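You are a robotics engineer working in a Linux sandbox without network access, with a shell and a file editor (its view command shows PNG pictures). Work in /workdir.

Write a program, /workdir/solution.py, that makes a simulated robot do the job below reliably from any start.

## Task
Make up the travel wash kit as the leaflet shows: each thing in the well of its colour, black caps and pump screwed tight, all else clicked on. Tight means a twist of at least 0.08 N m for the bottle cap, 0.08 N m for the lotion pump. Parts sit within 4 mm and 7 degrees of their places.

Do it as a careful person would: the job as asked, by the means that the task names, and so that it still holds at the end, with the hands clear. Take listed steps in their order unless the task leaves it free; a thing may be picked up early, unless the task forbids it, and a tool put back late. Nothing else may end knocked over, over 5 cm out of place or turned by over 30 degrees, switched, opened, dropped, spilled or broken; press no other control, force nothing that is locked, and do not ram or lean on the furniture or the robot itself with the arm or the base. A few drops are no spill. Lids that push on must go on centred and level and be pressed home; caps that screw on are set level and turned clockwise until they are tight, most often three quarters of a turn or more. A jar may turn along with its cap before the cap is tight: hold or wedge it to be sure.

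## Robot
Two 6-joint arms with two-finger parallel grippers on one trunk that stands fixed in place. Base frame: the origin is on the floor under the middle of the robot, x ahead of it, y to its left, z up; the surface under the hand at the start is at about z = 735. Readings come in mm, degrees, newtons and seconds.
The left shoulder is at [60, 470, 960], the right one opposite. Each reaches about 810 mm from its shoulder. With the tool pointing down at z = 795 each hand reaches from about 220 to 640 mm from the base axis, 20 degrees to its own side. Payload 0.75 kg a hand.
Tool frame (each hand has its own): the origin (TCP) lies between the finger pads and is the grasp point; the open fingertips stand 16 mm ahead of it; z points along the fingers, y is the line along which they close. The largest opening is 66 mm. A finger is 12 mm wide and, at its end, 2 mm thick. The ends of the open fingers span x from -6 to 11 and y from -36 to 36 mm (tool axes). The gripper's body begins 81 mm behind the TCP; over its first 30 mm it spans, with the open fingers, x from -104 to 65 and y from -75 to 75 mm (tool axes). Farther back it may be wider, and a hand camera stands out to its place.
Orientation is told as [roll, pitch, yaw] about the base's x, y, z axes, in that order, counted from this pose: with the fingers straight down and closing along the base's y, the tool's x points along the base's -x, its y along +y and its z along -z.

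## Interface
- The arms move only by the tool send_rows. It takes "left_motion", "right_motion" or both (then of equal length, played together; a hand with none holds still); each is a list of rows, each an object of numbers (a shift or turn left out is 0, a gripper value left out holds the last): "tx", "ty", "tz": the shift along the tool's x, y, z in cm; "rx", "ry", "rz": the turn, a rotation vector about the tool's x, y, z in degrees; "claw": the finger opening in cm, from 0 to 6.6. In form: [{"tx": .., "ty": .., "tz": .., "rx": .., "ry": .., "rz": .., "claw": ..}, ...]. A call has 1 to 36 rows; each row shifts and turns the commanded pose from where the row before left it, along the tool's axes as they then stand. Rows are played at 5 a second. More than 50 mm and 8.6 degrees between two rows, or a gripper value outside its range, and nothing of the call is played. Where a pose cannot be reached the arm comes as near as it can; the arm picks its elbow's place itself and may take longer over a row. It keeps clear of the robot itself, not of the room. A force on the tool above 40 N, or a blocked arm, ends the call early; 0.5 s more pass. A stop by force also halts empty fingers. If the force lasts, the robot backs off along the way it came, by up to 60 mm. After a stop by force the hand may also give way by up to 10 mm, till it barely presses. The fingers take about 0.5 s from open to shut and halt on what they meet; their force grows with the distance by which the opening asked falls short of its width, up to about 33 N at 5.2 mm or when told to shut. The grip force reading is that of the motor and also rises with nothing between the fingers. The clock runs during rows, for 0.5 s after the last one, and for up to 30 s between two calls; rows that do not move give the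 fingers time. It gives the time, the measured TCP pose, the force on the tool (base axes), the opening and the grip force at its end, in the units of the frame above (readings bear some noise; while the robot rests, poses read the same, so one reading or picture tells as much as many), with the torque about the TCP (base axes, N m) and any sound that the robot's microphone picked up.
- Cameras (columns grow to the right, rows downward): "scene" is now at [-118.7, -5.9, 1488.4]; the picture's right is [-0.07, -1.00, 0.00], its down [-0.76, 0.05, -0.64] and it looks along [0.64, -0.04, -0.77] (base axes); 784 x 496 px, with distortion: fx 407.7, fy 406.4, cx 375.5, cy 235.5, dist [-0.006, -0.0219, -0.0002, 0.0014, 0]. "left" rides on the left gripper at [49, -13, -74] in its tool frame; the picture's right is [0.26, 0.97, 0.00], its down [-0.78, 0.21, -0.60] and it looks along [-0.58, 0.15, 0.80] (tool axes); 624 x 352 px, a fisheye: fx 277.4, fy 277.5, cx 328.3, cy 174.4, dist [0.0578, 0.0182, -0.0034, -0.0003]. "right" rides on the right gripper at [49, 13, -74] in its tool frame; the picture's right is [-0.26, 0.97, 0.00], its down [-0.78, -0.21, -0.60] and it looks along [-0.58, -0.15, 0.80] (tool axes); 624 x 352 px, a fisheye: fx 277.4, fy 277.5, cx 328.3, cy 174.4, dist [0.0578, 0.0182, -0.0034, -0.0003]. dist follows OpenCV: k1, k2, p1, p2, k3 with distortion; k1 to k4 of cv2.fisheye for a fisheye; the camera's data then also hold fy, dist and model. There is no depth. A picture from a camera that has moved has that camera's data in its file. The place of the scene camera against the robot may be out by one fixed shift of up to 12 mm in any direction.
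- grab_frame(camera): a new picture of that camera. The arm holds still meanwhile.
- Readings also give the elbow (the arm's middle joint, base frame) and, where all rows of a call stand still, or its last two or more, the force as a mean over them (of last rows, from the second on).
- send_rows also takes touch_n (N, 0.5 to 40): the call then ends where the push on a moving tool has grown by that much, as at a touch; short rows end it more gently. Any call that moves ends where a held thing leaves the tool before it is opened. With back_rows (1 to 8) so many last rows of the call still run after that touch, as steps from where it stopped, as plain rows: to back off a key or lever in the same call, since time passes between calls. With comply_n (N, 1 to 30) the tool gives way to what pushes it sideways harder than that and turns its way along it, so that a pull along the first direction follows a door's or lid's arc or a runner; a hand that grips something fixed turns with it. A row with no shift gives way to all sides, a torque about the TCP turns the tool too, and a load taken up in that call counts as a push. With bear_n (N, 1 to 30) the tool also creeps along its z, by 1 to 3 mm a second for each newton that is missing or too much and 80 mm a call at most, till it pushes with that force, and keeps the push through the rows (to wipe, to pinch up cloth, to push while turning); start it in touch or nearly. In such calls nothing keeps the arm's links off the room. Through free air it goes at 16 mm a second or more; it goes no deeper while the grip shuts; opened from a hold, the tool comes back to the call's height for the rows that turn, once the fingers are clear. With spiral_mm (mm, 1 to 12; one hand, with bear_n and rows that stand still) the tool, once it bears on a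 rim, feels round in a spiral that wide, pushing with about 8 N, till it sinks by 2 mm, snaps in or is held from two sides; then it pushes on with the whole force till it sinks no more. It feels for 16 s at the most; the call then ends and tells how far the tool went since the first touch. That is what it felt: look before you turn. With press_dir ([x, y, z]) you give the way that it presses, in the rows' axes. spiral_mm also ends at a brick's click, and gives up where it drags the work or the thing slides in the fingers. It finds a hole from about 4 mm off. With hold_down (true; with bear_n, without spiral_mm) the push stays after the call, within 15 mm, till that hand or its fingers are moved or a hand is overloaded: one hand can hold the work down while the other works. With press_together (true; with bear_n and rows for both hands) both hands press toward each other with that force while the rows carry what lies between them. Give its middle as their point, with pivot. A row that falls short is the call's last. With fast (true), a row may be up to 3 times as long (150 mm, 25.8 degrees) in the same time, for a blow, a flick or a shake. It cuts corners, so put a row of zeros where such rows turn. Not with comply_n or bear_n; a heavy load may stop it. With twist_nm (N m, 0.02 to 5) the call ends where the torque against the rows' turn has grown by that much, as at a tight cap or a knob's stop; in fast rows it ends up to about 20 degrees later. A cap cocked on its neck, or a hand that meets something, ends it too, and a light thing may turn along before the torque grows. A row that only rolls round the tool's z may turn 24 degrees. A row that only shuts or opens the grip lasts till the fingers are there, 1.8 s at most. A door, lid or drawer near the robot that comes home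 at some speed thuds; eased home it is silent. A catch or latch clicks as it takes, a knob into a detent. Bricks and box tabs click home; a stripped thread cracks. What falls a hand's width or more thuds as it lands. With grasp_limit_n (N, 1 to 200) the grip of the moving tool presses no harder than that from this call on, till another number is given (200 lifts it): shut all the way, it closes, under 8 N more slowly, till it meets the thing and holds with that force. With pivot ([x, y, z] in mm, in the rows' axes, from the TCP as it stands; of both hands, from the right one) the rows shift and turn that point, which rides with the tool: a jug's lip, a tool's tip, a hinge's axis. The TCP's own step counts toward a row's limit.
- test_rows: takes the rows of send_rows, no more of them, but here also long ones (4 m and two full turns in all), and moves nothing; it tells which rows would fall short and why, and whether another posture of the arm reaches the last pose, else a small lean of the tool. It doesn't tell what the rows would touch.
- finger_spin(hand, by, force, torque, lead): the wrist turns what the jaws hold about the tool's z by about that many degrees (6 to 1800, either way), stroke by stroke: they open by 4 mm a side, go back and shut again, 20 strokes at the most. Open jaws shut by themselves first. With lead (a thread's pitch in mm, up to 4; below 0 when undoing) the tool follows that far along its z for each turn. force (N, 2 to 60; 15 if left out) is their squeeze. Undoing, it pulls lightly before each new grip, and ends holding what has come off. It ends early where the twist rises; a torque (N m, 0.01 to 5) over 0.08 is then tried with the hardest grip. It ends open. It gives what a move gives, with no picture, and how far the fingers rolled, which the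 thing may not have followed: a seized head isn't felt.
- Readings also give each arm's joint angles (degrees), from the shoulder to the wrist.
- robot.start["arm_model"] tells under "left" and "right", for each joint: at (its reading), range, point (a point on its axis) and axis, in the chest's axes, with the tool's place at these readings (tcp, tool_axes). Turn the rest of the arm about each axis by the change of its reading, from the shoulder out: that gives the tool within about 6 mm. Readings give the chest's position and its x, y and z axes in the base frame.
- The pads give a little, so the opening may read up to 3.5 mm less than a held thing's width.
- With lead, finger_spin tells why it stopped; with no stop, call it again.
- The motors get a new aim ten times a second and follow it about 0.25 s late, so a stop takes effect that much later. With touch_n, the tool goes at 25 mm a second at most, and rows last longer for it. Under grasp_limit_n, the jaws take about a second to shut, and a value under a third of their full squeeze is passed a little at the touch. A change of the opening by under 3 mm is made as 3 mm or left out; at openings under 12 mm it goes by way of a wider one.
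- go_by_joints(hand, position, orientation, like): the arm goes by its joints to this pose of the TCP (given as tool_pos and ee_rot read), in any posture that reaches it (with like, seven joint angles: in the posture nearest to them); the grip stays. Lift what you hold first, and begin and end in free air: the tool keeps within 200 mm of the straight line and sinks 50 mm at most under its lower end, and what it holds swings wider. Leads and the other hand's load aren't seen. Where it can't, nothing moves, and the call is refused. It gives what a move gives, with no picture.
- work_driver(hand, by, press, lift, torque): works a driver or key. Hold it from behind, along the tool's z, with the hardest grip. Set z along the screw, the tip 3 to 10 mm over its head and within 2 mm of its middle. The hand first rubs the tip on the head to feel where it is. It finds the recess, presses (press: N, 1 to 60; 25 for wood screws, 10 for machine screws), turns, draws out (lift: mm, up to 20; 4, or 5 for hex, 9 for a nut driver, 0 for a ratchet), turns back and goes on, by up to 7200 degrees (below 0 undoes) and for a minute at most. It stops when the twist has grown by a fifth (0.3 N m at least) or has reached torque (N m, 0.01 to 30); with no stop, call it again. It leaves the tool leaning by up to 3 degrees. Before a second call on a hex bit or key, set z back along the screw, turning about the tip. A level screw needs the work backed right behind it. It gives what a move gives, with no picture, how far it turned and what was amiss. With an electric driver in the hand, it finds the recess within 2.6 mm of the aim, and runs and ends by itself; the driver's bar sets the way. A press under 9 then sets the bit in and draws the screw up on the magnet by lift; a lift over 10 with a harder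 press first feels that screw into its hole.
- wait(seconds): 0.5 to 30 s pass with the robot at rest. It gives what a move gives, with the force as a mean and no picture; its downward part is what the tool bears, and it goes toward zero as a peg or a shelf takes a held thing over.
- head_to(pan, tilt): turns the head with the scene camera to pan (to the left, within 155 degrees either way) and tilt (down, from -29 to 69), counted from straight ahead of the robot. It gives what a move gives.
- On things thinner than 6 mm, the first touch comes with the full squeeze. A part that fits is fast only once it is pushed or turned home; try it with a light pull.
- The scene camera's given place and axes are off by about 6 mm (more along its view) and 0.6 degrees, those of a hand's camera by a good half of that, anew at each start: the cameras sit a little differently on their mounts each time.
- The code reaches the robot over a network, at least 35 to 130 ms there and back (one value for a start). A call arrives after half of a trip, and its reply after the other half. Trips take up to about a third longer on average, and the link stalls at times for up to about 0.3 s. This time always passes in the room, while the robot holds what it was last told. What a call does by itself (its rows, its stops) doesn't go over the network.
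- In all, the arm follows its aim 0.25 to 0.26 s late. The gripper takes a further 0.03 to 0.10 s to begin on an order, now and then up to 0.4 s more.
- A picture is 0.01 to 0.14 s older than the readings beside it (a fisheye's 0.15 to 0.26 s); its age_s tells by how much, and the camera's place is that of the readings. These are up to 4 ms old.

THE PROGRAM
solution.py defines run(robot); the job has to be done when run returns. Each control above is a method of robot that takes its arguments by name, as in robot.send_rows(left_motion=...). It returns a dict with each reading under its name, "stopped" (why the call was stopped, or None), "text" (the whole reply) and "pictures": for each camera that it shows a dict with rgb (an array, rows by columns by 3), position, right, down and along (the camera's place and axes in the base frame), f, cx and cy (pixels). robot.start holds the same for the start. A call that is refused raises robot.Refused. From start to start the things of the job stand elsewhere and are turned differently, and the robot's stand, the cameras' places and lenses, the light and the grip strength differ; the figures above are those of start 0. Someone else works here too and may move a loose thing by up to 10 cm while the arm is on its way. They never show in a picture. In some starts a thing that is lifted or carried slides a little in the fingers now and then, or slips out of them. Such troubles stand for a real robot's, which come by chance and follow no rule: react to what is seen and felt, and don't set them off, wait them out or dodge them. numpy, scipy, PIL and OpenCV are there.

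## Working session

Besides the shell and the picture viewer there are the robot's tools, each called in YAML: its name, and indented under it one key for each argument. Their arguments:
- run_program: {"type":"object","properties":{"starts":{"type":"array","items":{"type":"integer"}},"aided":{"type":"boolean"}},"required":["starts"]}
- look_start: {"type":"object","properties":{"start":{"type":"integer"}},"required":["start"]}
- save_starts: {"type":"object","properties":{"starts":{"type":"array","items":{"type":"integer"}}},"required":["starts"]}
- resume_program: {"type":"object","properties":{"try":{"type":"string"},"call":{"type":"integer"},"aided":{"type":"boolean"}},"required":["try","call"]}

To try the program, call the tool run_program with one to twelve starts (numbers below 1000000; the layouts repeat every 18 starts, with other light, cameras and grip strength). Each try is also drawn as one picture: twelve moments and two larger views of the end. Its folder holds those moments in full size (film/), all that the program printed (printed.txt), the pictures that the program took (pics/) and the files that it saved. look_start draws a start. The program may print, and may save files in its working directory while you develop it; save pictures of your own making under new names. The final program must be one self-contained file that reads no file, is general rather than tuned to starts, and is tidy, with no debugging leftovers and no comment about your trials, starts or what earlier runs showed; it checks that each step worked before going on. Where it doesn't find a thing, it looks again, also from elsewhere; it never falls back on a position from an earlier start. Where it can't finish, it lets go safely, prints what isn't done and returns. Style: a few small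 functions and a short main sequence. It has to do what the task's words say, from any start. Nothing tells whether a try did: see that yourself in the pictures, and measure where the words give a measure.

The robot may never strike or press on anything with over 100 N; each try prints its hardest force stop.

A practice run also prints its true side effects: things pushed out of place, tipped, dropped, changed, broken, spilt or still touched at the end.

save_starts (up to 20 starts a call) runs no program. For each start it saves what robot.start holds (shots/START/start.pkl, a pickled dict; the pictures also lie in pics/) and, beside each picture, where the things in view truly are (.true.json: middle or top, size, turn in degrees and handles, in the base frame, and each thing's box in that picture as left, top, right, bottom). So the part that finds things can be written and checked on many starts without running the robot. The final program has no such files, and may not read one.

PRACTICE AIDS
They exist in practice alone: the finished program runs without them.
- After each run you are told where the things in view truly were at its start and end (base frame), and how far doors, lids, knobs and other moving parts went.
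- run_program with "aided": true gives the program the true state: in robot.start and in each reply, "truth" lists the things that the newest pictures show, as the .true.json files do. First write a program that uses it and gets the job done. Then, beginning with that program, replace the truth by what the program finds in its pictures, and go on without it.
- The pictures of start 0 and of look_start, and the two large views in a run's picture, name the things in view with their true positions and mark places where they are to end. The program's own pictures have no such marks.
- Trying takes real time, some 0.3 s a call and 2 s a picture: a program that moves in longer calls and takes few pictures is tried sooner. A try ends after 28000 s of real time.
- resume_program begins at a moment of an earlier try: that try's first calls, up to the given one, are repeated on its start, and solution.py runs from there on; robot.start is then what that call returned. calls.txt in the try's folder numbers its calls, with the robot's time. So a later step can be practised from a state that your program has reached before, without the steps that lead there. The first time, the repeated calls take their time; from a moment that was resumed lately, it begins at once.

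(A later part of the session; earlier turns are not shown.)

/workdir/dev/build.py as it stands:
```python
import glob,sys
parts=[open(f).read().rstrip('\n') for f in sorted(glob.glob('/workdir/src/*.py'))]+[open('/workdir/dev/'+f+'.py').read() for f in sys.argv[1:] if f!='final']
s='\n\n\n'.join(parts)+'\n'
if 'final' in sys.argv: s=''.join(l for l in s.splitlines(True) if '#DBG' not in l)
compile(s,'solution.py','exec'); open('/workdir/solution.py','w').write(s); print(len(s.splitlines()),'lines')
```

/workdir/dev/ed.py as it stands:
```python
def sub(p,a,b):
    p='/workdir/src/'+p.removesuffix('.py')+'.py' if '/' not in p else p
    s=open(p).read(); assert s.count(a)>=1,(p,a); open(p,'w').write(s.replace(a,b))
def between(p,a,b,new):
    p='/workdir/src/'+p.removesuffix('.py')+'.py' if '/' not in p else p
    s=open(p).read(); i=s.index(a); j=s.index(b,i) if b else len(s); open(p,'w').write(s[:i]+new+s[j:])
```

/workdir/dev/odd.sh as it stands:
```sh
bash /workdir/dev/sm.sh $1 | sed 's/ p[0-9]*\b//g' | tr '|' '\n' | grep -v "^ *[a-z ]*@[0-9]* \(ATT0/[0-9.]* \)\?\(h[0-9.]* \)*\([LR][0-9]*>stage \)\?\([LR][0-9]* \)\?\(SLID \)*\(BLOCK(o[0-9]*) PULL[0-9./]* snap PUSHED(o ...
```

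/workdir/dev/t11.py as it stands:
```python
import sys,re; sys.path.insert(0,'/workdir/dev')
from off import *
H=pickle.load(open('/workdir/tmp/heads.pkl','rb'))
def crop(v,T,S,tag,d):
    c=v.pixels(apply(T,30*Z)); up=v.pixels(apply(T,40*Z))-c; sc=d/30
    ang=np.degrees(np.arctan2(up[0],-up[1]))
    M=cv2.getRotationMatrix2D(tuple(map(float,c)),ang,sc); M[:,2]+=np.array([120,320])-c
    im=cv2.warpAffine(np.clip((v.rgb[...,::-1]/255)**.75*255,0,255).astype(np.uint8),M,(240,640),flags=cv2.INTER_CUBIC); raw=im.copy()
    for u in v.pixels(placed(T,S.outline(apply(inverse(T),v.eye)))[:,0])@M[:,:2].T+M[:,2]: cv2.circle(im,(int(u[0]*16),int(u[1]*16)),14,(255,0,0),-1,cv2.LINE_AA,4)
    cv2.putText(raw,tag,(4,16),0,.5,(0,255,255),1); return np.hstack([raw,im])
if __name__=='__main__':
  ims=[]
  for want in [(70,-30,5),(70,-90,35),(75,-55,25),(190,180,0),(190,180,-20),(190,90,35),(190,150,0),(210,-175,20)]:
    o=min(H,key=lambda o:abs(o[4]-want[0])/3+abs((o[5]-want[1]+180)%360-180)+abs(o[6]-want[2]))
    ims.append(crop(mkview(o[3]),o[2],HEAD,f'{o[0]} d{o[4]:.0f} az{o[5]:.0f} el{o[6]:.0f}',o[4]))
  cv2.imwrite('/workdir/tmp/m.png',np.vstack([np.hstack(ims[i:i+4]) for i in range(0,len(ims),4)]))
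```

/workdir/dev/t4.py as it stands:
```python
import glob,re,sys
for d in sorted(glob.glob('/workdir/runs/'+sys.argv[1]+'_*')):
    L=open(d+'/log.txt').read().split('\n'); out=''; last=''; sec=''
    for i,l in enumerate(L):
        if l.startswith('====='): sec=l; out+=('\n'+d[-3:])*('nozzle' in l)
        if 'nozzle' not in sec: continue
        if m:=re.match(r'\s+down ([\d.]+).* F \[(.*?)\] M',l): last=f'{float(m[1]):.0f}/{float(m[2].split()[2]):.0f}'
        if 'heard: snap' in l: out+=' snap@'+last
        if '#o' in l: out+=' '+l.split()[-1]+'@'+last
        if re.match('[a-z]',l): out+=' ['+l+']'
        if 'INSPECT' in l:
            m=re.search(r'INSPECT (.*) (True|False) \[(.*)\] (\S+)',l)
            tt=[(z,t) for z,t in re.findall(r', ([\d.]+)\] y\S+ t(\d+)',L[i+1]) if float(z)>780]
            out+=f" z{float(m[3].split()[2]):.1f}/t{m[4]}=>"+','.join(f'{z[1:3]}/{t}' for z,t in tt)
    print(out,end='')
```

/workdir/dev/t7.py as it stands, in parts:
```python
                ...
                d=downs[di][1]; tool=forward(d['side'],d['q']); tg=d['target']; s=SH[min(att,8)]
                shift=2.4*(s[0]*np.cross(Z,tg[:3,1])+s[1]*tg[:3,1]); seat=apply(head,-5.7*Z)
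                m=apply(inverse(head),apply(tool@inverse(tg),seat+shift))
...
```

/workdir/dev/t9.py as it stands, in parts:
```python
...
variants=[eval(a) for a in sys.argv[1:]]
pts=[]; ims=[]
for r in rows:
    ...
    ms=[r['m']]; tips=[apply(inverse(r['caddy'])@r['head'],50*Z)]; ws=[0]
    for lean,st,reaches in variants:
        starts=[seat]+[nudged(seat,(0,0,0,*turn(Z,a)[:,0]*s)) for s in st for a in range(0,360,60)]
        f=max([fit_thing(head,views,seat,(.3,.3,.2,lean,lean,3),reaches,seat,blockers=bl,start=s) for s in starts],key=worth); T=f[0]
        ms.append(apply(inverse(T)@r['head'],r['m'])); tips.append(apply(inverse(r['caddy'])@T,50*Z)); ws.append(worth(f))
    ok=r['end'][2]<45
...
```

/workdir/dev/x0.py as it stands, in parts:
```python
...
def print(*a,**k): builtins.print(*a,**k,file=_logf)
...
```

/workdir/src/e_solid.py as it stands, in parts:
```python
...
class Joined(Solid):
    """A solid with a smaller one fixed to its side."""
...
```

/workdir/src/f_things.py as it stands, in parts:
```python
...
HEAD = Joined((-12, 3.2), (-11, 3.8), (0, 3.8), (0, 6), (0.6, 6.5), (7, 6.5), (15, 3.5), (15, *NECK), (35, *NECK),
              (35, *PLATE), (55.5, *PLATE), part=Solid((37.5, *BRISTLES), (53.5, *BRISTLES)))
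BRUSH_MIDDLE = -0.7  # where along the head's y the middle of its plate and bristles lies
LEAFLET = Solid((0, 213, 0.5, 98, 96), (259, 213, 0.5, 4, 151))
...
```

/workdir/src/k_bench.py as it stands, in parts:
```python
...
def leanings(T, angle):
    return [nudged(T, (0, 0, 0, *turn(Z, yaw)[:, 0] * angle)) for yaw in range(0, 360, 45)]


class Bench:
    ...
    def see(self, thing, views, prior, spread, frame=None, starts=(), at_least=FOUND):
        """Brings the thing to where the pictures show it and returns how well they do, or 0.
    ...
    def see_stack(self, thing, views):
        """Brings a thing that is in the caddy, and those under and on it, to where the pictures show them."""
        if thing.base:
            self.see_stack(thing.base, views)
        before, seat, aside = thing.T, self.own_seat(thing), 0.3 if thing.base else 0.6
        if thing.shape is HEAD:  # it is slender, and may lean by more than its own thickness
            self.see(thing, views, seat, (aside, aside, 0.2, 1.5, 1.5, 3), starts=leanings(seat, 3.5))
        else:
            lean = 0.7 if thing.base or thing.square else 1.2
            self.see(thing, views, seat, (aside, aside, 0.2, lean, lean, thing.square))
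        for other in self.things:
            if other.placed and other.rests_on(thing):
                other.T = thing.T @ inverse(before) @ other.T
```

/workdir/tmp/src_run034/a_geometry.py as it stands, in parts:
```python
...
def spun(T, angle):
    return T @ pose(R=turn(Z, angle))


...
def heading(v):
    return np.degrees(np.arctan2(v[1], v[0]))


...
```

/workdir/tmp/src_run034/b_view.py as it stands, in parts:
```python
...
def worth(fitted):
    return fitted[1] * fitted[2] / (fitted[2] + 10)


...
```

```bash
cd /workdir && python3 - <<'E'
s=open('dev/t9.py').read()
s=s.replace("for lean,st,reaches in variants:","for lean,st,reaches,ys,yy in variants:").replace("for a in range(0,360,60)]","for a in range(0,360,45)]+[spun(seat,y) for y in yy]").replace("(.3,.3,.2,lean,lean,3)","(.3,.3,.2,lean,lean,ys)")
s=s.replace("ws.append(worth(f))","ws.append(worth(f)); YAW.setdefault((r['run'][-3:],ys),[]).append(round(heading(T[:3,0])))").replace("pts=[]; ims=[]","pts=[]; ims=[]; YAW={}")
s+="\nfor k,v in YAW.items():\n    if k[0] in '113 128 131 134 138 127 136 129 139': print(k,v[:14])\n"
open('dev/t9.py','w').write(s)
E
python3 dev/t9.py "(1.5,(3.5,),(8,6,4,3,2),3,())" "(1.5,(3.5,),(8,6,4,3,2),8,(-25,25))"
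```

```text
0 repeat sd [0.73, 0.83, 0.12] worth 0.000 AUC [0.7, -0.0, -2.0]
1 repeat sd [0.67, 0.48, 0.08] worth 0.746 AUC [0.83, 0.2, -0.6]
2 repeat sd [0.71, 0.52, 0.09] worth 0.754 AUC [0.87, 0.2, -0.4]
('113', 3) [-97, -102, -99, -107, -104, -108, -110, -109, -124, -127, -130, -122, -117]
('113', 8) [-99, -124, -123, -121, -113, -128, -113, -112, -125, -135, -137, -128, -128]
('127', 3) [-102, -120]
('127', 8) [-117, -124]
('128', 3) [-91, -95, -97, -93, -94, -93, -95, -93, -91, -93, -95, -94, -95, -93]
('128', 8) [-92, -94, -95, -94, -93, -93, -94, -93, -92, -94, -95, -94, -93, -92]
('129', 3) [-93, -88]
('129', 8) [-94, -89]
('131', 3) [-91, -93, -95, -94, -91, -93, -90, -94, -93, -91, -93, -90, -93, -93]
('131', 8) [-90, -93, -110, -94, -91, -94, -89, -115, -95, -91, -97, -90, -95, -93]
('134', 3) [-85, -87, -78, -87, -83, -85]
('134', 8) [-84, -88, -77, -86, -82, -84]
('136', 3) [-91, -99]
('136', 8) [-93, -98]
('138', 3) [-74, -58, -49, -52, -52, -49, -50, -45, -50]
('138', 8) [-54, -48, -46, -49, -50, -48, -42, -41, -39]
('139', 3) [-85, -86]
('139', 8) [-85, -88]
```

```bash
cd /workdir && python3 - <<'E'
import sys; sys.path.insert(0,'dev')
from ed import *
sub('k_bench','''        if thing.shape is HEAD:  # it is slender, and may lean by more than its own thickness
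            self.see(thing, views, seat, (aside, aside, 0.2, 1.5, 1.5, 3), starts=leanings(seat, 3.5))
''','''        if thing.shape is HEAD:  # it may lean by more than its own thickness, and turn with the handle
            starts = [*leanings(seat, 3.5), spun(seat, -25), spun(seat, 25)]
            self.see(thing, views, seat, (aside, aside, 0.2, 1.5, 1.5, 7), starts=starts)
''')
sub('f_things','BRUSH_MIDDLE = -0.7','BRUSH_MIDDLE = -0.6')
E
sed -i 's/shift=2.4\*/shift=1.5*/; s/-5.7\*Z/-6.8*Z/' dev/t1.py dev/t7.py; python3 dev/build.py x0 x11
```

```text
2252 lines
```

run_program:
  starts: [140,141,142,143,144,145,146,147,149,152,156,157]
  aided: true

```text
start 140: the program ran to its end; ended at 2744 s after 1723 calls; force stops 0; side effects: none; picture: runs/035_start140/film.png
truly, at the start (base frame, mm): wash kit caddy middle [445.0, -53.0, 751.0], turned -89.0 degrees; shampoo bottle middle [428.0, 191.0, 774.0], turned 148.0 degrees; conditioner bottle middle [498.0, 295.0, 774.0], turned -115.0 degrees; lotion bottle middle [650.0, 274.0, 774.0], turned -96.0 degrees; day cream pot middle [368.0, -237.0, 750.0], turned 119.0 degrees; night cream pot middle [582.0, 279.0, 750.0], turned -25.0 degrees; toothbrush handle middle [331.0, 83.0, 770.0], turned 114.0 degrees; lip balm middle [300.0, -187.0, 766.0], turned 95.0 degrees; bottle nozzle middle [271.0, 326.0, 743.0], turned -127.0 degrees; bottle cap middle [263.0, 167.0, 747.0], turned -36.0 degrees; bottle nozzle middle [321.0, -18.0, 743.0], turned -150.0 degrees; bottle cap middle [296.0, -95.0, 747.0], turned 148.0 degrees; pot lid middle [434.0, 120.0, 740.0], turned -92.0 degrees; pot lid middle [362.0, 290.0, 740.0], turned -156.0 degrees; lotion pump middle [545.0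, -344.0, 750.0], turned -94.0 degrees; pump cover middle [306.0, -283.0, 747.0], turned 95.0 degrees
truly, at the end (base frame, mm): wash kit caddy middle [439.0, -55.0, 751.0], turned -87.0 degrees; shampoo bottle middle [470.0, 12.0, 780.0], turned 91.0 degrees; conditioner bottle middle [473.0, -53.0, 780.0], turned -90.0 degrees; lotion bottle middle [477.0, -119.0, 780.0], turned -89.0 degrees; day cream pot middle [406.0, 22.0, 770.0], turned 149.0 degrees; night cream pot middle [409.0, -34.0, 770.0], turned -49.0 degrees; toothbrush handle middle [412.0, -89.0, 776.0], turned 113.0 degrees; lip balm middle [415.0, -139.0, 772.0], turned 99.0 degrees; bottle cap middle [473.0, -53.0, 820.0], turned -116.0 degrees; bottle cap middle [470.0, 12.0, 820.0], turned -22.0 degrees; pot lid middle [409.0, -34.0, 785.0], turned -97.0 degrees; pot lid middle [406.0, 22.0, 785.0], turned 180.0 degrees; lotion pump middle [477.0, -119.0, 803.0], turned 28.0 degrees; pump cover middle [477.0, -119.0, 836.0], turned 99.0 degrees; toothbrush head middle [412.0, -88.0, 835.0], turned -39.0 degrees; toothbrush cover middle [412.0, -89.0, 839.0], turned -139.0 degrees
undone []

start 141: the program ran to its end; ended at 2925 s after 1865 calls; force stops 0; side effects: none; picture: runs/035_start141/film.png
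truly, at the start (base frame, mm): wash kit caddy middle [560.0, -86.0, 751.0], turned -90.0 degrees; shampoo bottle middle [485.0, 109.0, 774.0], turned -68.0 degrees; conditioner bottle middle [399.0, 91.0, 774.0], turned 32.0 degrees; lotion bottle middle [536.0, 203.0, 774.0], turned -173.0 degrees; day cream pot middle [366.0, 237.0, 750.0], turned -144.0 degrees; night cream pot middle [614.0, 223.0, 750.0], turned -149.0 degrees; toothbrush handle middle [404.0, -159.0, 770.0], turned 1.0 degrees; lip balm middle [686.0, -317.0, 766.0], turned 94.0 degrees; bottle nozzle middle [473.0, 295.0, 743.0], turned 151.0 degrees; bottle cap middle [422.0, -106.0, 747.0], turned 135.0 degrees; bottle nozzle middle [457.0, 161.0, 743.0], turned 22.0 degrees; bottle cap middle [428.0, 15.0, 747.0], turned 123.0 degrees; pot lid middle [557.0, 97.0, 740.0], turned -138.0 degrees; pot lid middle [456.0, 227.0, 740.0], turned -133.0 degrees; lotion pump middle [423.0, -277.0, 750.0], turned 122.0 degrees; pump cover middle [502.0, -274.0, 747.0], turned -167.0 degrees
truly, at the end (base frame, mm): wash kit caddy middle [559.0, -87.0, 751.0], turned -91.0 degrees; shampoo bottle middle [593.0, -21.0, 780.0], turned -94.0 degrees; conditioner bottle middle [593.0, -87.0, 780.0], turned -94.0 degrees; lotion bottle middle [592.0, -153.0, 780.0], turned 89.0 degrees; day cream pot middle [530.0, -7.0, 770.0], turned -56.0 degrees; night cream pot middle [530.0, -63.0, 770.0], turned 166.0 degrees; toothbrush handle middle [530.0, -118.0, 776.0], turned -37.0 degrees; lip balm middle [529.0, -169.0, 772.0], turned 100.0 degrees; bottle cap middle [593.0, -87.0, 820.0], turned 24.0 degrees; bottle cap middle [593.0, -21.0, 820.0], turned -24.0 degrees; pot lid middle [530.0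, -63.0, 785.0], turned 159.0 degrees; pot lid middle [530.0, -7.0, 785.0], turned 118.0 degrees; lotion pump middle [592.0, -153.0, 803.0], turned 36.0 degrees; pump cover middle [592.0, -153.0, 836.0], turned -168.0 degrees; toothbrush head middle [530.0, -118.0, 834.0], turned -96.0 degrees; toothbrush cover middle [530.0, -118.0, 839.0], turned -153.0 degrees
undone []

start 142: the program ran to its end; ended at 2722 s after 1607 calls; force stops 0; side effects: none; picture: runs/035_start142/film.png
truly, at the start (base frame, mm): wash kit caddy middle [495.0, -5.0, 751.0], turned -90.0 degrees; shampoo bottle middle [306.0, 139.0, 774.0], turned 82.0 degrees; conditioner bottle middle [454.0, 307.0, 774.0], turned 58.0 degrees; lotion bottle middle [351.0, 358.0, 774.0], turned -138.0 degrees; day cream pot middle [334.0, -238.0, 750.0], turned -77.0 degrees; night cream pot middle [370.0, 265.0, 750.0], turned 138.0 degrees; toothbrush handle middle [452.0, -277.0, 770.0], turned 166.0 degrees; lip balm middle [354.0, 101.0, 766.0], turned 51.0 degrees; bottle nozzle middle [641.0, 218.0, 743.0], turned -163.0 degrees; bottle cap middle [296.0, 36.0, 747.0], turned -63.0 degrees; bottle nozzle middle [570.0, 367.0, 743.0], turned -88.0 degrees; bottle cap middle [539.0, 216.0, 747.0], turned 119.0 degrees; pot lid middle [463.0, 215.0, 740.0], turned 82.0 degrees; pot lid middle [382.0, 17.0, 740.0], turned -5.0 degrees; lotion pump middle [462.0, -180.0, 750.0], turned 160.0 degrees; pump cover middle [403.0, -247.0, 747.0], turned 22.0 degrees
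truly, at the end (base frame, mm): wash kit caddy middle [489.0, 0.0, 751.0], turned -87.0 degrees; shampoo bottle middle [519.0, 68.0, 780.0], turned 94.0 degrees; conditioner bottle middle [522.0, 2.0, 780.0], turned 93.0 degrees; lotion bottle middle [526.0, -64.0, 780.0], turned -86.0 degrees; day cream pot middle [455.0, 77.0, 770.0], turned 41.0 degrees; night cream pot middle [458.0, 22.0, 770.0], turned 130.0 degrees; toothbrush handle middle [462.0, -34.0, 776.0], turned 151.0 degrees; lip balm middle [465.0, -83.0, 772.0], turned 37.0 degrees; bottle cap middle [522.0, 2.0, 820.0], turned 75.0 degrees; bottle cap middle [519.0, 68.0, 820.0], turned -58.0 degrees; pot lid middle [458.0, 22.0, 785.0], turned 67.0 degrees; pot lid middle [455.0, 77.0, 785.0], turned -23.0 degrees; lotion pump middle [526.0, -64.0, 803.0], turned 58.0 degrees; pump cover middle [526.0, -64.0, 836.0], turned 69.0 degrees; toothbrush cover middle [462.0, -34.0, 839.0], turned -149.0 degrees; roller spool middle [350.0, 650.0, 774.0], turned -90.0 degrees
undone []

start 143: the program ran to its end; ended at 3093 s after 1957 calls; force stops 0; side effects: none; picture: runs/035_start143/film.png
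truly, at the start (base frame, mm): wash kit caddy middle [495.0, -17.0, 751.0], turned -93.0 degrees; shampoo bottle middle [324.0, 194.0, 774.0], turned -139.0 degrees; conditioner bottle middle [489.0, 216.0, 774.0], turned -96.0 degrees; lotion bottle middle [607.0, 406.0, 774.0], turned 111.0 degrees; day cream pot middle [350.0, -85.0, 750.0], turned -180.0 degrees; night cream pot middle [370.0, 133.0, 750.0], turned 91.0 degrees; toothbrush handle middle [325.0, -134.0, 770.0], turned -70.0 degrees; lip balm middle [471.0, 144.0, 766.0], turned 92.0 degrees; bottle nozzle middle [316.0, 22.0, 743.0], turned -77.0 degrees; bottle cap middle [443.0, 294.0, 747.0], turned -130.0 degrees; bottle nozzle middle [368.0, 249.0, 743.0], turned 68.0 degrees; bottle cap middle [589.0, 291.0, 747.0], turned 135.0 degrees; pot lid middle [425.0, 362.0, 740.0], turned -60.0 degrees; pot lid middle [578.0, 224.0, 740.0], turned -121.0 degrees; lotion pump middle [379.0, 11.0, 750.0], turned 69.0 degrees; pump cover middle [304.0, -22.0, 747.0], turned -2.0 degrees
truly, at the end (base frame, mm): wash kit caddy middle [494.0, -19.0, 751.0], turned -94.0 degrees; shampoo bottle middle [533.0, 44.0, 780.0], turned -97.0 degrees; conditioner bottle middle [528.0, -21.0, 780.0], turned -97.0 degrees; lotion bottle middle [524.0, -87.0, 780.0], turned 85.0 degrees; day cream pot middle [471.0, 62.0, 770.0], turned -155.0 degrees; night cream pot middle [467.0, 6.0, 770.0], turned 115.0 degrees; toothbrush handle middle [463.0, -49.0, 776.0], turned -108.0 degrees; lip balm middle [460.0, -99.0, 772.0], turned -135.0 degrees; bottle cap middle [533.0, 44.0, 820.0], turned -18.0 degrees; bottle cap middle [528.0, -21.0, 820.0], turned -51.0 degrees; pot lid middle [467.0, 6.0, 785.0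], turned -148.0 degrees; pot lid middle [471.0, 62.0, 785.0], turned -161.0 degrees; lotion pump middle [524.0, -87.0, 803.0], turned -79.0 degrees; pump cover middle [524.0, -87.0, 836.0], turned -33.0 degrees; toothbrush cover middle [463.0, -49.0, 839.0], turned -148.0 degrees; roller spool middle [350.0, 650.0, 774.0], turned -90.0 degrees
undone []

start 144: the program ran to its end; ended at 2601 s after 1600 calls; force stops 0; side effects: none; picture: runs/035_start144/film.png
truly, at the start (base frame, mm): wash kit caddy middle [459.0, -71.0, 751.0], turned -89.0 degrees; shampoo bottle middle [376.0, 338.0, 774.0], turned 157.0 degrees; conditioner bottle middle [396.0, 172.0, 774.0], turned -65.0 degrees; lotion bottle middle [341.0, -44.0, 774.0], turned -143.0 degrees; day cream pot middle [336.0, -131.0, 750.0], turned 9.0 degrees; night cream pot middle [274.0, -157.0, 750.0], turned 88.0 degrees; toothbrush handle middle [251.0, -304.0, 770.0], turned -58.0 degrees; lip balm middle [265.0, -1.0, 766.0], turned 93.0 degrees; bottle nozzle middle [348.0, 114.0, 743.0], turned -118.0 degrees; bottle cap middle [531.0, 309.0, 747.0], turned 20.0 degrees; bottle nozzle middle [411.0, 96.0, 743.0], turned 122.0 degrees; bottle cap middle [335.0, 167.0, 747.0], turned -128.0 degrees; pot lid middle [296.0, 273.0, 740.0], turned 49.0 degrees; pot lid middle [575.0, 207.0, 740.0], turned 82.0 degrees; lotion pump middle [298.0, -332.0, 750.0], turned -87.0 degrees; pump cover middle [404.0, -314.0, 747.0], turned -77.0 degrees
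truly, at the end (base frame, mm): wash kit caddy middle [455.0, -75.0, 751.0], turned -88.0 degrees; shampoo bottle middle [487.0, -8.0, 780.0], turned 89.0 degrees; conditioner bottle middle [488.0, -74.0, 780.0], turned -88.0 degrees; lotion bottle middle [491.0, -140.0, 780.0], turned -90.0 degrees; day cream pot middle [424.0, 3.0, 770.0], turned -9.0 degrees; night cream pot middle [426.0, -53.0, 770.0], turned 63.0 degrees; toothbrush handle middle [427.0, -108.0, 776.0], turned -99.0 degrees; lip balm middle [429.0, -158.0, 772.0], turned 76.0 degrees; bottle cap middle [488.0, -74.0, 820.0], turned 68.0 degrees; bottle cap middle [487.0, -8.0, 820.0], turned 88.0 degrees; pot lid middle [426.0, -53.0, 785.0], turned 132.0 degrees; pot lid middle [424.0, 3.0, 785.0], turned 39.0 degrees; lotion pump middle [491.0, -140.0, 803.0], turned 36.0 degrees; pump cover middle [491.0, -140.0, 836.0], turned -42.0 degrees; toothbrush cover middle [427.0, -108.0, 839.0], turned -134.0 degrees; roller spool middle [300.0, 600.0, 774.0], turned -90.0 degrees
undone []

start 145: the program ran to its end; ended at 2724 s after 1652 calls; force stops 0; side effects: none; picture: runs/035_start145/film.png
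truly, at the start (base frame, mm): wash kit caddy middle [511.0, -44.0, 751.0], turned -90.0 degrees; shampoo bottle middle [504.0, 317.0, 774.0], turned 142.0 degrees; conditioner bottle middle [349.0, 48.0, 774.0], turned -59.0 degrees; lotion bottle middle [363.0, 168.0, 774.0], turned -29.0 degrees; day cream pot middle [402.0, -312.0, 750.0], turned -11.0 degrees; night cream pot middle [484.0, 119.0, 750.0], turned 162.0 degrees; toothbrush handle middle [413.0, -99.0, 770.0], turned -157.0 degrees; lip balm middle [334.0, -184.0, 766.0], turned 27.0 degrees; bottle nozzle middle [454.0, 276.0, 743.0], turned 176.0 degrees; bottle cap middle [515.0, 207.0, 747.0], turned 149.0 degrees; bottle nozzle middle [603.0, 334.0, 743.0], turned 97.0 degrees; bottle cap middle [456.0, 191.0, 747.0], turned 60.0 degrees; pot lid middle [433.0, 334.0, 740.0], turned 174.0 degrees; pot lid middle [362.0, 307.0, 740.0], turned 32.0 degrees; lotion pump middle [509.0, -219.0, 750.0], turned -143.0 degrees; pump cover middle [343.0, -109.0, 747.0], turned 18.0 degrees
truly, at the end (base frame, mm): wash kit caddy middle [509.0, -45.0, 751.0], turned -92.0 degrees; shampoo bottle middle [546.0, 19.0, 780.0], turned 85.0 degrees; conditioner bottle middle [543.0, -47.0, 780.0], turned -96.0 degrees; lotion bottle middle [540.0, -113.0, 780.0], turned -93.0 degrees; day cream pot middle [484.0, 36.0, 770.0], turned 95.0 degrees; night cream pot middle [481.0, -21.0, 770.0], turned 157.0 degrees; toothbrush handle middle [479.0, -76.0, 776.0], turned 175.0 degrees; lip balm middle [477.0, -126.0, 772.0], turned 25.0 degrees; bottle cap middle [546.0, 19.0, 820.0], turned -81.0 degrees; bottle cap middle [543.0, -47.0, 820.0], turned -53.0 degrees; pot lid middle [481.0, -21.0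, 785.0], turned 64.0 degrees; pot lid middle [484.0, 36.0, 785.0], turned 66.0 degrees; lotion pump middle [540.0, -113.0, 803.0], turned 33.0 degrees; pump cover middle [540.0, -113.0, 836.0], turned -2.0 degrees; toothbrush cover middle [479.0, -76.0, 839.0], turned 179.0 degrees; roller spool middle [350.0, 600.0, 774.0], turned -90.0 degrees
undone []

start 146: the program ran to its end; ended at 2481 s after 1512 calls; force stops 0; side effects: none; picture: runs/035_start146/film.png
truly, at the start (base frame, mm): wash kit caddy middle [450.0, -101.0, 751.0], turned -89.0 degrees; shampoo bottle middle [560.0, 261.0, 774.0], turned -63.0 degrees; conditioner bottle middle [363.0, 165.0, 774.0], turned 5.0 degrees; lotion bottle middle [443.0, 236.0, 774.0], turned 88.0 degrees; day cream pot middle [288.0, -186.0, 750.0], turned -110.0 degrees; night cream pot middle [274.0, 211.0, 750.0], turned -142.0 degrees; toothbrush handle middle [352.0, -375.0, 770.0], turned -75.0 degrees; lip balm middle [502.0, -247.0, 766.0], turned -170.0 degrees; bottle nozzle middle [400.0, 40.0, 743.0], turned -90.0 degrees; bottle cap middle [287.0, -56.0, 747.0], turned 0.0 degrees; bottle nozzle middle [364.0, 270.0, 743.0], turned -172.0 degrees; bottle cap middle [294.0, 148.0, 747.0], turned 175.0 degrees; pot lid middle [338.0, 35.0, 740.0], turned 156.0 degrees; pot lid middle [555.0, 161.0, 740.0], turned -64.0 degrees; lotion pump middle [315.0, -296.0, 750.0], turned -132.0 degrees; pump cover middle [494.0, -409.0, 747.0], turned -6.0 degrees
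truly, at the end (base frame, mm): wash kit caddy middle [440.0, -108.0, 751.0], turned -93.0 degrees; shampoo bottle middle [478.0, -44.0, 780.0], turned -96.0 degrees; conditioner bottle middle [474.0, -109.0, 780.0], turned 84.0 degrees; lotion bottle middle [472.0, -175.0, 780.0], turned 87.0 degrees; day cream pot middle [416.0, -27.0, 770.0], turned -140.0 degrees; night cream pot middle [413.0, -83.0, 770.0], turned -56.0 degrees; toothbrush handle middle [410.0, -138.0, 776.0], turned -98.0 degrees; lip balm middle [408.0, -188.0, 772.0], turned 160.0 degrees; bottle cap middle [474.0, -109.0, 820.0], turned 149.0 degrees; bottle cap middle [478.0, -44.0, 820.0], turned -37.0 degrees; pot lid middle [413.0, -83.0, 785.0], turned -152.0 degrees; pot lid middle [416.0, -27.0, 785.0], turned -94.0 degrees; lotion pump middle [472.0, -175.0, 803.0], turned 105.0 degrees; pump cover middle [472.0, -175.0, 836.0], turned 9.0 degrees; toothbrush head middle [410.0, -138.0, 834.0], turned -97.0 degrees; toothbrush cover middle [410.0, -138.0, 839.0], turned 160.0 degrees
undone []

start 147: the program ran to its end; ended at 2684 s after 1616 calls; force stops 0; side effects: none; picture: runs/035_start147/film.png
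truly, at the start (base frame, mm): wash kit caddy middle [501.0, -34.0, 751.0], turned -91.0 degrees; shampoo bottle middle [539.0, 257.0, 774.0], turned -36.0 degrees; conditioner bottle middle [391.0, 146.0, 774.0], turned 34.0 degrees; lotion bottle middle [744.0, 263.0, 774.0], turned 121.0 degrees; day cream pot middle [478.0, 251.0, 750.0], turned -179.0 degrees; night cream pot middle [387.0, 76.0, 750.0], turned -167.0 degrees; toothbrush handle middle [408.0, -60.0, 770.0], turned 0.0 degrees; lip balm middle [344.0, -212.0, 766.0], turned 99.0 degrees; bottle nozzle middle [406.0, 261.0, 743.0], turned 15.0 degrees; bottle cap middle [360.0, -34.0, 747.0], turned -120.0 degrees; bottle nozzle middle [292.0, 150.0, 743.0], turned -113.0 degrees; bottle cap middle [323.0, -142.0, 747.0], turned 69.0 degrees; pot lid middle [347.0, 292.0, 740.0], turned -163.0 degrees; pot lid middle [300.0, 402.0, 740.0], turned 1.0 degrees; lotion pump middle [480.0, -247.0, 750.0], turned 106.0 degrees; pump cover middle [675.0, -296.0, 747.0], turned -21.0 degrees
truly, at the end (base frame, mm): wash kit caddy middle [500.0, -34.0, 751.0], turned -91.0 degrees; shampoo bottle middle [536.0, 31.0, 780.0], turned -95.0 degrees; conditioner bottle middle [534.0, -35.0, 780.0], turned 85.0 degrees; lotion bottle middle [532.0, -101.0, 780.0], turned 88.0 degrees; day cream pot middle [473.0, 47.0, 770.0], turned 161.0 degrees; night cream pot middle [472.0, -10.0, 770.0], turned 179.0 degrees; toothbrush handle middle [470.0, -65.0, 776.0], turned -14.0 degrees; lip balm middle [470.0, -115.0, 772.0], turned 97.0 degrees; bottle cap middle [536.0, 31.0, 820.0], turned 74.0 degrees; bottle cap middle [534.0, -35.0, 820.0], turned -79.0 degrees; pot lid middle [473.0, 47.0, 785.0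], turned 160.0 degrees; pot lid middle [472.0, -10.0, 785.0], turned 55.0 degrees; lotion pump middle [532.0, -101.0, 803.0], turned 72.0 degrees; pump cover middle [532.0, -101.0, 836.0], turned -7.0 degrees; toothbrush cover middle [470.0, -65.0, 839.0], turned 159.0 degrees; roller spool middle [350.0, 650.0, 774.0], turned -90.0 degrees
undone []

start 149: the program ran to its end; ended at 2448 s after 1527 calls; force stops 0; side effects: none; picture: runs/035_start149/film.png
truly, at the start (base frame, mm): wash kit caddy middle [502.0, 42.0, 751.0], turned -91.0 degrees; shampoo bottle middle [487.0, 232.0, 774.0], turned -165.0 degrees; conditioner bottle middle [542.0, 296.0, 774.0], turned -58.0 degrees; lotion bottle middle [307.0, 297.0, 774.0], turned -65.0 degrees; day cream pot middle [394.0, -113.0, 750.0], turned 116.0 degrees; night cream pot middle [347.0, -246.0, 750.0], turned 59.0 degrees; toothbrush handle middle [310.0, 73.0, 770.0], turned 63.0 degrees; lip balm middle [318.0, -324.0, 766.0], turned -74.0 degrees; bottle nozzle middle [389.0, 138.0, 743.0], turned 52.0 degrees; bottle cap middle [311.0, -106.0, 747.0], turned -50.0 degrees; bottle nozzle middle [401.0, 245.0, 743.0], turned -107.0 degrees; bottle cap middle [701.0, 323.0, 747.0], turned -101.0 degrees; pot lid middle [400.0, 354.0, 740.0], turned -43.0 degrees; pot lid middle [299.0, 162.0, 740.0], turned 41.0 degrees; lotion pump middle [662.0, -260.0, 750.0], turned 126.0 degrees; pump cover middle [381.0, -38.0, 747.0], turned -106.0 degrees
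truly, at the end (base frame, mm): wash kit caddy middle [502.0, 39.0, 751.0], turned -91.0 degrees; shampoo bottle middle [537.0, 104.0, 780.0], turned -94.0 degrees; conditioner bottle middle [536.0, 38.0, 780.0], turned -94.0 degrees; lotion bottle middle [534.0, -28.0, 780.0], turned -94.0 degrees; day cream pot middle [474.0, 119.0, 770.0], turned 159.0 degrees; night cream pot middle [472.0, 64.0, 770.0], turned 174.0 degrees; toothbrush handle middle [473.0, 7.0, 776.0], turned 90.0 degrees; lip balm middle [471.0, -43.0, 772.0], turned -21.0 degrees; bottle cap middle [536.0, 38.0, 820.0], turned 144.0 degrees; bottle cap middle [537.0, 104.0, 820.0], turned 57.0 degrees; pot lid middle [474.0, 119.0, 785.0], turned -71.0 degrees; pot lid middle [472.0, 64.0, 785.0], turned 41.0 degrees; lotion pump middle [534.0, -28.0, 803.0], turned 60.0 degrees; pump cover middle [534.0, -28.0, 836.0], turned -143.0 degrees; toothbrush cover middle [473.0, 7.0, 839.0], turned 180.0 degrees; roller spool middle [350.0, 650.0, 774.0], turned -90.0 degrees
undone []

start 152: the program ran to its end; ended at 2440 s after 1576 calls; force stops 0; side effects: none; picture: runs/035_start152/film.png
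truly, at the start (base frame, mm): wash kit caddy middle [502.0, -88.0, 751.0], turned -86.0 degrees; shampoo bottle middle [533.0, 102.0, 774.0], turned -81.0 degrees; conditioner bottle middle [604.0, 249.0, 774.0], turned 161.0 degrees; lotion bottle middle [316.0, -114.0, 774.0], turned -154.0 degrees; day cream pot middle [323.0, -23.0, 750.0], turned -106.0 degrees; night cream pot middle [386.0, 9.0, 750.0], turned -17.0 degrees; toothbrush handle middle [328.0, -247.0, 770.0], turned -38.0 degrees; lip balm middle [300.0, -293.0, 766.0], turned 91.0 degrees; bottle nozzle middle [399.0, 184.0, 743.0], turned -98.0 degrees; bottle cap middle [374.0, -84.0, 747.0], turned -71.0 degrees; bottle nozzle middle [528.0, 188.0, 743.0], turned 76.0 degrees; bottle cap middle [391.0, 132.0, 747.0], turned 137.0 degrees; pot lid middle [455.0, 252.0, 740.0], turned -130.0 degrees; pot lid middle [318.0, 69.0, 740.0], turned 162.0 degrees; lotion pump middle [482.0, -363.0, 750.0], turned 67.0 degrees; pump cover middle [341.0, -181.0, 747.0], turned -119.0 degrees
truly, at the end (base frame, mm): wash kit caddy middle [503.0, -88.0, 751.0], turned -86.0 degrees; shampoo bottle middle [533.0, -20.0, 780.0], turned -89.0 degrees; conditioner bottle middle [537.0, -86.0, 780.0], turned 90.0 degrees; lotion bottle middle [542.0, -152.0, 780.0], turned -87.0 degrees; day cream pot middle [469.0, -11.0, 770.0], turned -119.0 degrees; night cream pot middle [473.0, -66.0, 770.0], turned -14.0 degrees; toothbrush handle middle [477.0, -122.0, 776.0], turned -68.0 degrees; lip balm middle [480.0, -172.0, 772.0], turned 103.0 degrees; bottle cap middle [537.0, -86.0, 820.0], turned 92.0 degrees; bottle cap middle [533.0, -20.0, 820.0], turned 38.0 degrees; pot lid middle [469.0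, -11.0, 785.0], turned 179.0 degrees; pot lid middle [473.0, -66.0, 785.0], turned 148.0 degrees; lotion pump middle [542.0, -152.0, 803.0], turned 28.0 degrees; pump cover middle [542.0, -152.0, 836.0], turned -135.0 degrees; toothbrush head middle [477.0, -122.0, 834.0], turned -82.0 degrees; toothbrush cover middle [477.0, -122.0, 839.0], turned -176.0 degrees
undone []

start 156: the program ran to its end; ended at 2505 s after 1583 calls; force stops 0; side effects: none; picture: runs/035_start156/film.png
truly, at the start (base frame, mm): wash kit caddy middle [502.0, -24.0, 751.0], turned -89.0 degrees; shampoo bottle middle [674.0, 275.0, 774.0], turned 138.0 degrees; conditioner bottle middle [304.0, 285.0, 774.0], turned -66.0 degrees; lotion bottle middle [389.0, 306.0, 774.0], turned 97.0 degrees; day cream pot middle [371.0, 21.0, 750.0], turned 45.0 degrees; night cream pot middle [304.0, 84.0, 750.0], turned 8.0 degrees; toothbrush handle middle [394.0, 166.0, 770.0], turned 64.0 degrees; lip balm middle [293.0, -173.0, 766.0], turned 88.0 degrees; bottle nozzle middle [568.0, 208.0, 743.0], turned 0.0 degrees; bottle cap middle [473.0, 309.0, 747.0], turned -165.0 degrees; bottle nozzle middle [391.0, 362.0, 743.0], turned 178.0 degrees; bottle cap middle [390.0, 87.0, 747.0], turned -4.0 degrees; pot lid middle [600.0, 396.0, 740.0], turned 56.0 degrees; pot lid middle [529.0, 371.0, 740.0], turned 100.0 degrees; lotion pump middle [390.0, -209.0, 750.0], turned 161.0 degrees; pump cover middle [470.0, -196.0, 747.0], turned -59.0 degrees
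truly, at the end (base frame, mm): wash kit caddy middle [497.0, -25.0, 751.0], turned -91.0 degrees; shampoo bottle middle [532.0, 39.0, 780.0], turned 89.0 degrees; conditioner bottle middle [530.0, -26.0, 780.0], turned 89.0 degrees; lotion bottle middle [530.0, -92.0, 780.0], turned 89.0 degrees; day cream pot middle [470.0, 55.0, 770.0], turned 55.0 degrees; night cream pot middle [468.0, -2.0, 770.0], turned -20.0 degrees; toothbrush handle middle [468.0, -57.0, 776.0], turned 97.0 degrees; lip balm middle [466.0, -107.0, 772.0], turned 71.0 degrees; bottle cap middle [530.0, -26.0, 820.0], turned -48.0 degrees; bottle cap middle [532.0, 39.0, 820.0], turned 147.0 degrees; pot lid middle [470.0, 55.0, 785.0], turned 21.0 degrees; pot lid middle [468.0, -2.0, 785.0], turned 28.0 degrees; lotion pump middle [530.0, -92.0, 803.0], turned 35.0 degrees; pump cover middle [530.0, -92.0, 836.0], turned -52.0 degrees; toothbrush cover middle [468.0, -57.0, 839.0], turned 171.0 degrees; roller spool middle [350.0, 650.0, 774.0], turned -90.0 degrees
undone []

start 157: the program ran to its end; ended at 2845 s after 1799 calls; force stops 0; side effects: none; picture: runs/035_start157/film.png
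truly, at the start (base frame, mm): wash kit caddy middle [505.0, -123.0, 751.0], turned -87.0 degrees; shampoo bottle middle [376.0, 238.0, 774.0], turned -120.0 degrees; conditioner bottle middle [360.0, 121.0, 774.0], turned -131.0 degrees; lotion bottle middle [517.0, 223.0, 774.0], turned 43.0 degrees; day cream pot middle [491.0, 147.0, 750.0], turned 7.0 degrees; night cream pot middle [310.0, 58.0, 750.0], turned -83.0 degrees; toothbrush handle middle [304.0, -189.0, 770.0], turned 149.0 degrees; lip balm middle [362.0, -190.0, 766.0], turned -90.0 degrees; bottle nozzle middle [373.0, -233.0, 743.0], turned -49.0 degrees; bottle cap middle [343.0, 178.0, 747.0], turned 166.0 degrees; bottle nozzle middle [514.0, 52.0, 743.0], turned -89.0 degrees; bottle cap middle [454.0, 287.0, 747.0], turned 177.0 degrees; pot lid middle [644.0, 300.0, 740.0], turned 96.0 degrees; pot lid middle [347.0, -79.0, 740.0], turned 124.0 degrees; lotion pump middle [358.0, -347.0, 750.0], turned -66.0 degrees; pump cover middle [375.0, -5.0, 747.0], turned -39.0 degrees
truly, at the end (base frame, mm): wash kit caddy middle [483.0, -118.0, 751.0], turned -92.0 degrees; shampoo bottle middle [519.0, -53.0, 780.0], turned 85.0 degrees; conditioner bottle middle [517.0, -119.0, 780.0], turned -95.0 degrees; lotion bottle middle [515.0, -185.0, 780.0], turned 89.0 degrees; day cream pot middle [457.0, -38.0, 770.0], turned -18.0 degrees; night cream pot middle [455.0, -93.0, 770.0], turned -119.0 degrees; toothbrush handle middle [453.0, -149.0, 776.0], turned 110.0 degrees; lip balm middle [451.0, -199.0, 772.0], turned -91.0 degrees; bottle cap middle [517.0, -119.0, 820.0], turned 32.0 degrees; bottle cap middle [519.0, -53.0, 820.0], turned -62.0 degrees; pot lid middle [457.0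, -38.0, 785.0], turned 47.0 degrees; pot lid middle [455.0, -93.0, 785.0], turned -165.0 degrees; lotion pump middle [515.0, -185.0, 803.0], turned 25.0 degrees; pump cover middle [515.0, -185.0, 836.0], turned -49.0 degrees; toothbrush head middle [453.0, -149.0, 834.0], turned -94.0 degrees; toothbrush cover middle [453.0, -149.0, 839.0], turned -157.0 degrees
undone ['bottle nozzle']
```

```bash
cd /workdir; bash dev/odd.sh 035 | grep -Ev "cap@[0-9]* [LR][0-9]* z[0-9./t]* [-0-9! ]* z[-0-9./t]* $|pump@[0-9]* [LR][0-9]* z[0-9./t]* [-0-9! ]* z[-0-9./t]* $" | grep -v "nozzle" | cut -c1-300; python3 dev/t4.py 035 | sed 's/=>[0-9/,]* z/ z/g' | cut -c1-420
```

```text
--- 035_start140 
 lotion pump@763 R66 BLOCK(o90) z7.1/t1.2 -24 -54 -84! z-0.9/t1.5 
 hbrush head@2256 R0 BLOCK(o255) PULL0.68/63 SLID z1.5/t2.1 snap PUSHED(o270) z2.3/t2.7 
 brush cover@2376 h0.58 R72 BLOCK(o286) z0.3/t1.8 snap PUSHED(o305) z-1.0/t2.2 
--- 035_start141 
--- 035_start142 
 oner bottle@309 L0>stage R42 BLOCK(o23) z-0.4/t0.7 
--- 035_start143 
 mpoo bottle@200 L30 [it is not where it was] ATT90/0.37 [it is not where it seemed to be] ATT0/0.86 L30 z-2.3/t2.5 
 lotion pump@800 R102>stage R72 [it is not where it was] ATT114/0.85 R90>stage R54 [it is not where it was] ATT113/0.88 R102>stage R72 [it is not where it was] ATT113/0.84 R90>stage R54 SLID SLID BLOCK(o117) z6.6/t0.6 -24 -54 -84! -114! z-0.7/t0.2 
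 pump cover@2206 R18 BLOCK(o221) PULL0.59/44 SLID snap z-1.1/t0.9 
 y cream pot@2321 L18 BLOCK(o249) z0.2/t0.9 
 lip balm@2498 L6>stage [it is not where it was] ATT90/0.89 L66>stage R12 <left hand out of reach, approached as far as the arm can: row 11 (row 11: t> z0.7/t0.7 
 pot lid@2691 L18 z1.1/t1.3 snap PUSHED(o310) z-0.4/t1.3 
--- 035_start144 
 lotion pump@651 R66 SLID BLOCK(o84) SLID BLOCK(o91) z6.5/t1.5 -24 -54 -84! -114! z-0.5/t2.2 
 pump cover@1798 R6 [it is not where it was] ATT0/0.88 R6 snap z-0.2/t1.1 
 hbrush head@2251 R0 BLOCK(o256) PULL0.00/51 z5.2/t2.6 snap PUSHED(o262) z1.6/t1.7 
--- 035_start145 
 mpoo bottle@205 L42 SLID BLOCK(o9) BLOCK(o17) z-1.1/t0.6 
 lotion pump@887 R72 <right hand out of reach, approached as far as the arm can: row 36 (row 36: > z6.8/t2.0 -24 -54 -84! -114! z0.0/t1.7 
 bottle cap@1593 L42 z7.4/t1.0 <left hand out of reach, approached as far as the arm can: row 16 (row 16: t> -24 -54 -84! -114! z0.3/t0.5 
 pump cover@1892 R12 BLOCK(o196) PULL0.82/40 snap z-0.0/t0.9 
 t cream pot@2069 L24 SLID BLOCK(o232) z0.5/t0.2 
--- 035_start146 
 tion bottle@424 L0>stage SLID R12 z-1.1/t0.8 
 bottle cap@1199 R30 z7.4/t0.6 -24 -54! -84! <left hand out of reach, approached as far as the arm can: row 9 (row 9: the> z0.4/t0.6 
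--- 035_start147 
 lotion pump@688 R66 BLOCK(o82) z7.3/t1.1 -24 -54 -84! z0.0/t0.9 
 hbrush head@2247 R12 BLOCK(o246) PULL0.00/56 z4.7/t1.6 snap PUSHED(o252) z1.5/t0.7 
 brush cover@2355 h0.21 h0.69 L72 z0.4/t0.9 snap PUSHED(o273) z-0.7/t1.0 
--- 035_start149 
 hbrush head@2060 R24 BLOCK(o233) PULL0.02/58 z6.0/t1.0 snap PUSHED(o239) z0.2/t0.6 
--- 035_start152 
 lotion pump@699 R90>stage R66 z6.5/t0.9 552! -24 -54 -84! -114! z-0.7/t1.2 
--- 035_start156 
 pump cover@1719 R18 BLOCK(o185) PULL0.61/46 snap z-0.1/t1.5 
--- 035_start157 
 bottle cap@1705 L0>stage R24 z7.1/t0.6 -24 -54 -84! z0.3/t0.9 
 brush cover@2568 h0.67 R78 z1.2/t0.4 snap PUSHED(o318) z0.2/t0.4 

140 [bottle nozzle: it is not where it was] snap@7/19 z0.4/t0.6 z-0.3/t0.4 z-0.1/t0.8 z0.3/t0.6=>19/0
140 snap@4/13 z-0.0/t1.8 z0.2/t2.6 z0.4/t2.7=>19/0,20/3 pushed@14/31 z-0.3/t0.9 z-0.2/t1.4 z-0.2/t1.5 z0.0/t0.7=>19/0,20/1
141 blocked@ blocked@ blocked@ snap@7/19 z1.0/t3.7 z0.5/t4.7 z0.7/t4.4=>20/5 pushed@15/35 z-0.1/t0.9 z-0.5/t0.9 z-0.3/t0.8 z0.0/t1.0=>19/0
141 snap@8/17 z-0.3/t0.5 z-0.5/t0.9 z-0.4/t0.9 z-0.3/t0.8=>19/0,19/0
142 snap@4/14 z-0.3/t1.5 z-0.3/t0.6 z-0.1/t0.3 z-0.3/t0.4=>19/0
142 snap@5/17 z1.4/t2.5 z0.9/t3.9 z1.0/t3.6=>21/3,19/0 pushed@14/34 z0.0/t1.1 z-0.3/t1.3 z-0.2/t1.5 z0.1/t1.4=>19/1,19/0
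143 snap@8/18 z1.1/t0.5 z0.4/t0.7 z0.8/t1.0 z0.6/t0.4=>20/3
143 snap@7/16 z1.1/t1.1 z0.3/t1.9 z0.5/t1.8 z0.9/t1.6=>20/2,20/1
144 snap@5/18 z0.3/t0.4 z-0.4/t0.6 z-0.1/t0.7 z0.1/t1.0=>19/0
144 snap@6/17 z-0.3/t0.7 z-0.4/t0.6 z-0.2/t0.6 z-0.2/t0.4=>19/0,19/0
145 [bottle nozzle: it is not where it was] snap@6/14 z1.3/t0.3 z0.9/t2.0 z0.9/t1.6 z1.2/t1.0=>21/1
145 snap@8/20 z0.2/t0.8 z-0.0/t1.1 z-0.1/t1.3 z0.1/t0.7=>20/0,21/1
146 [bottle nozzle: it is not where it was] snap@4/15 z0.1/t1.0 z-0.1/t1.7 z0.1/t1.6 z-0.1/t1.4=>20/1
146 snap@6/18 z0.0/t0.8 z-0.5/t0.6 z-0.2/t0.8 z-0.0/t0.4=>20/1,19/0
147 snap@6/14 z-0.1/t0.5 z-0.1/t0.4 z-0.2/t0.3 z0.1/t0.4=>20/1
147 snap@6/18 z-0.2/t0.3 z-0.5/t0.6 z-0.4/t1.0 z-0.2/t0.7=>20/1,19/0
149 snap@6/17 z0.2/t0.4 z-0.1/t0.4 z-0.1/t0.5 z-0.3/t0.8=>19/0
149 snap@4/15 z0.1/t0.1 z-0.2/t0.1 z-0.1/t0.1 z-0.0/t0.3=>19/0,20/0
152 snap@8/21 z0.1/t0.4 z-0.2/t0.6 z-0.2/t0.7 z0.4/t0.7=>19/0
152 snap@4/14 z0.6/t1.4 z0.4/t1.0 z0.6/t1.2 z1.1/t1.6=>20/1,19/0
156 snap@4/11 z1.0/t0.6 z0.6/t1.3 z0.9/t0.8 z0.4/t1.3=>21/0
156 snap@5/14 z-0.1/t0.4 z-0.3/t1.0 z-0.2/t1.0 z-0.2/t0.8=>21/0,20/1
157 blocked@8/18 z4.0/t4.3=>24/7 snap@8/21 pushed@9/21 z0.4/t2.2 z0.1/t1.7 z0.2/t2.0 z0.8/t1.9=>20/2
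157 blocked@8/19 z10.7/t3.1 z10.4/t2.5 z10.4/t2.5=>20/2,37/8 pushed@14/29 z7.3/t1.4 z6.8/t1.9 z4.5/t2.6=>20/2,36/6 [bottle nozzle: it is not where it was] z7.3/t1.6=>20/2,36/6 [bottle nozzle: it is not where it was] z4.8/t2.0=>20/2,36/6 snap@10/33 pushed@11/31 z4.8/t4.6 z5.9/t5.6 z5.9/t5.6=>20/2,32/4 [bottle nozzle: it is not where it was] z5.1/t3.1 z5.1/t3.1 z5.6/t7.5=>20/2,32/4 [bottle nozzle: it is not where it wa
```

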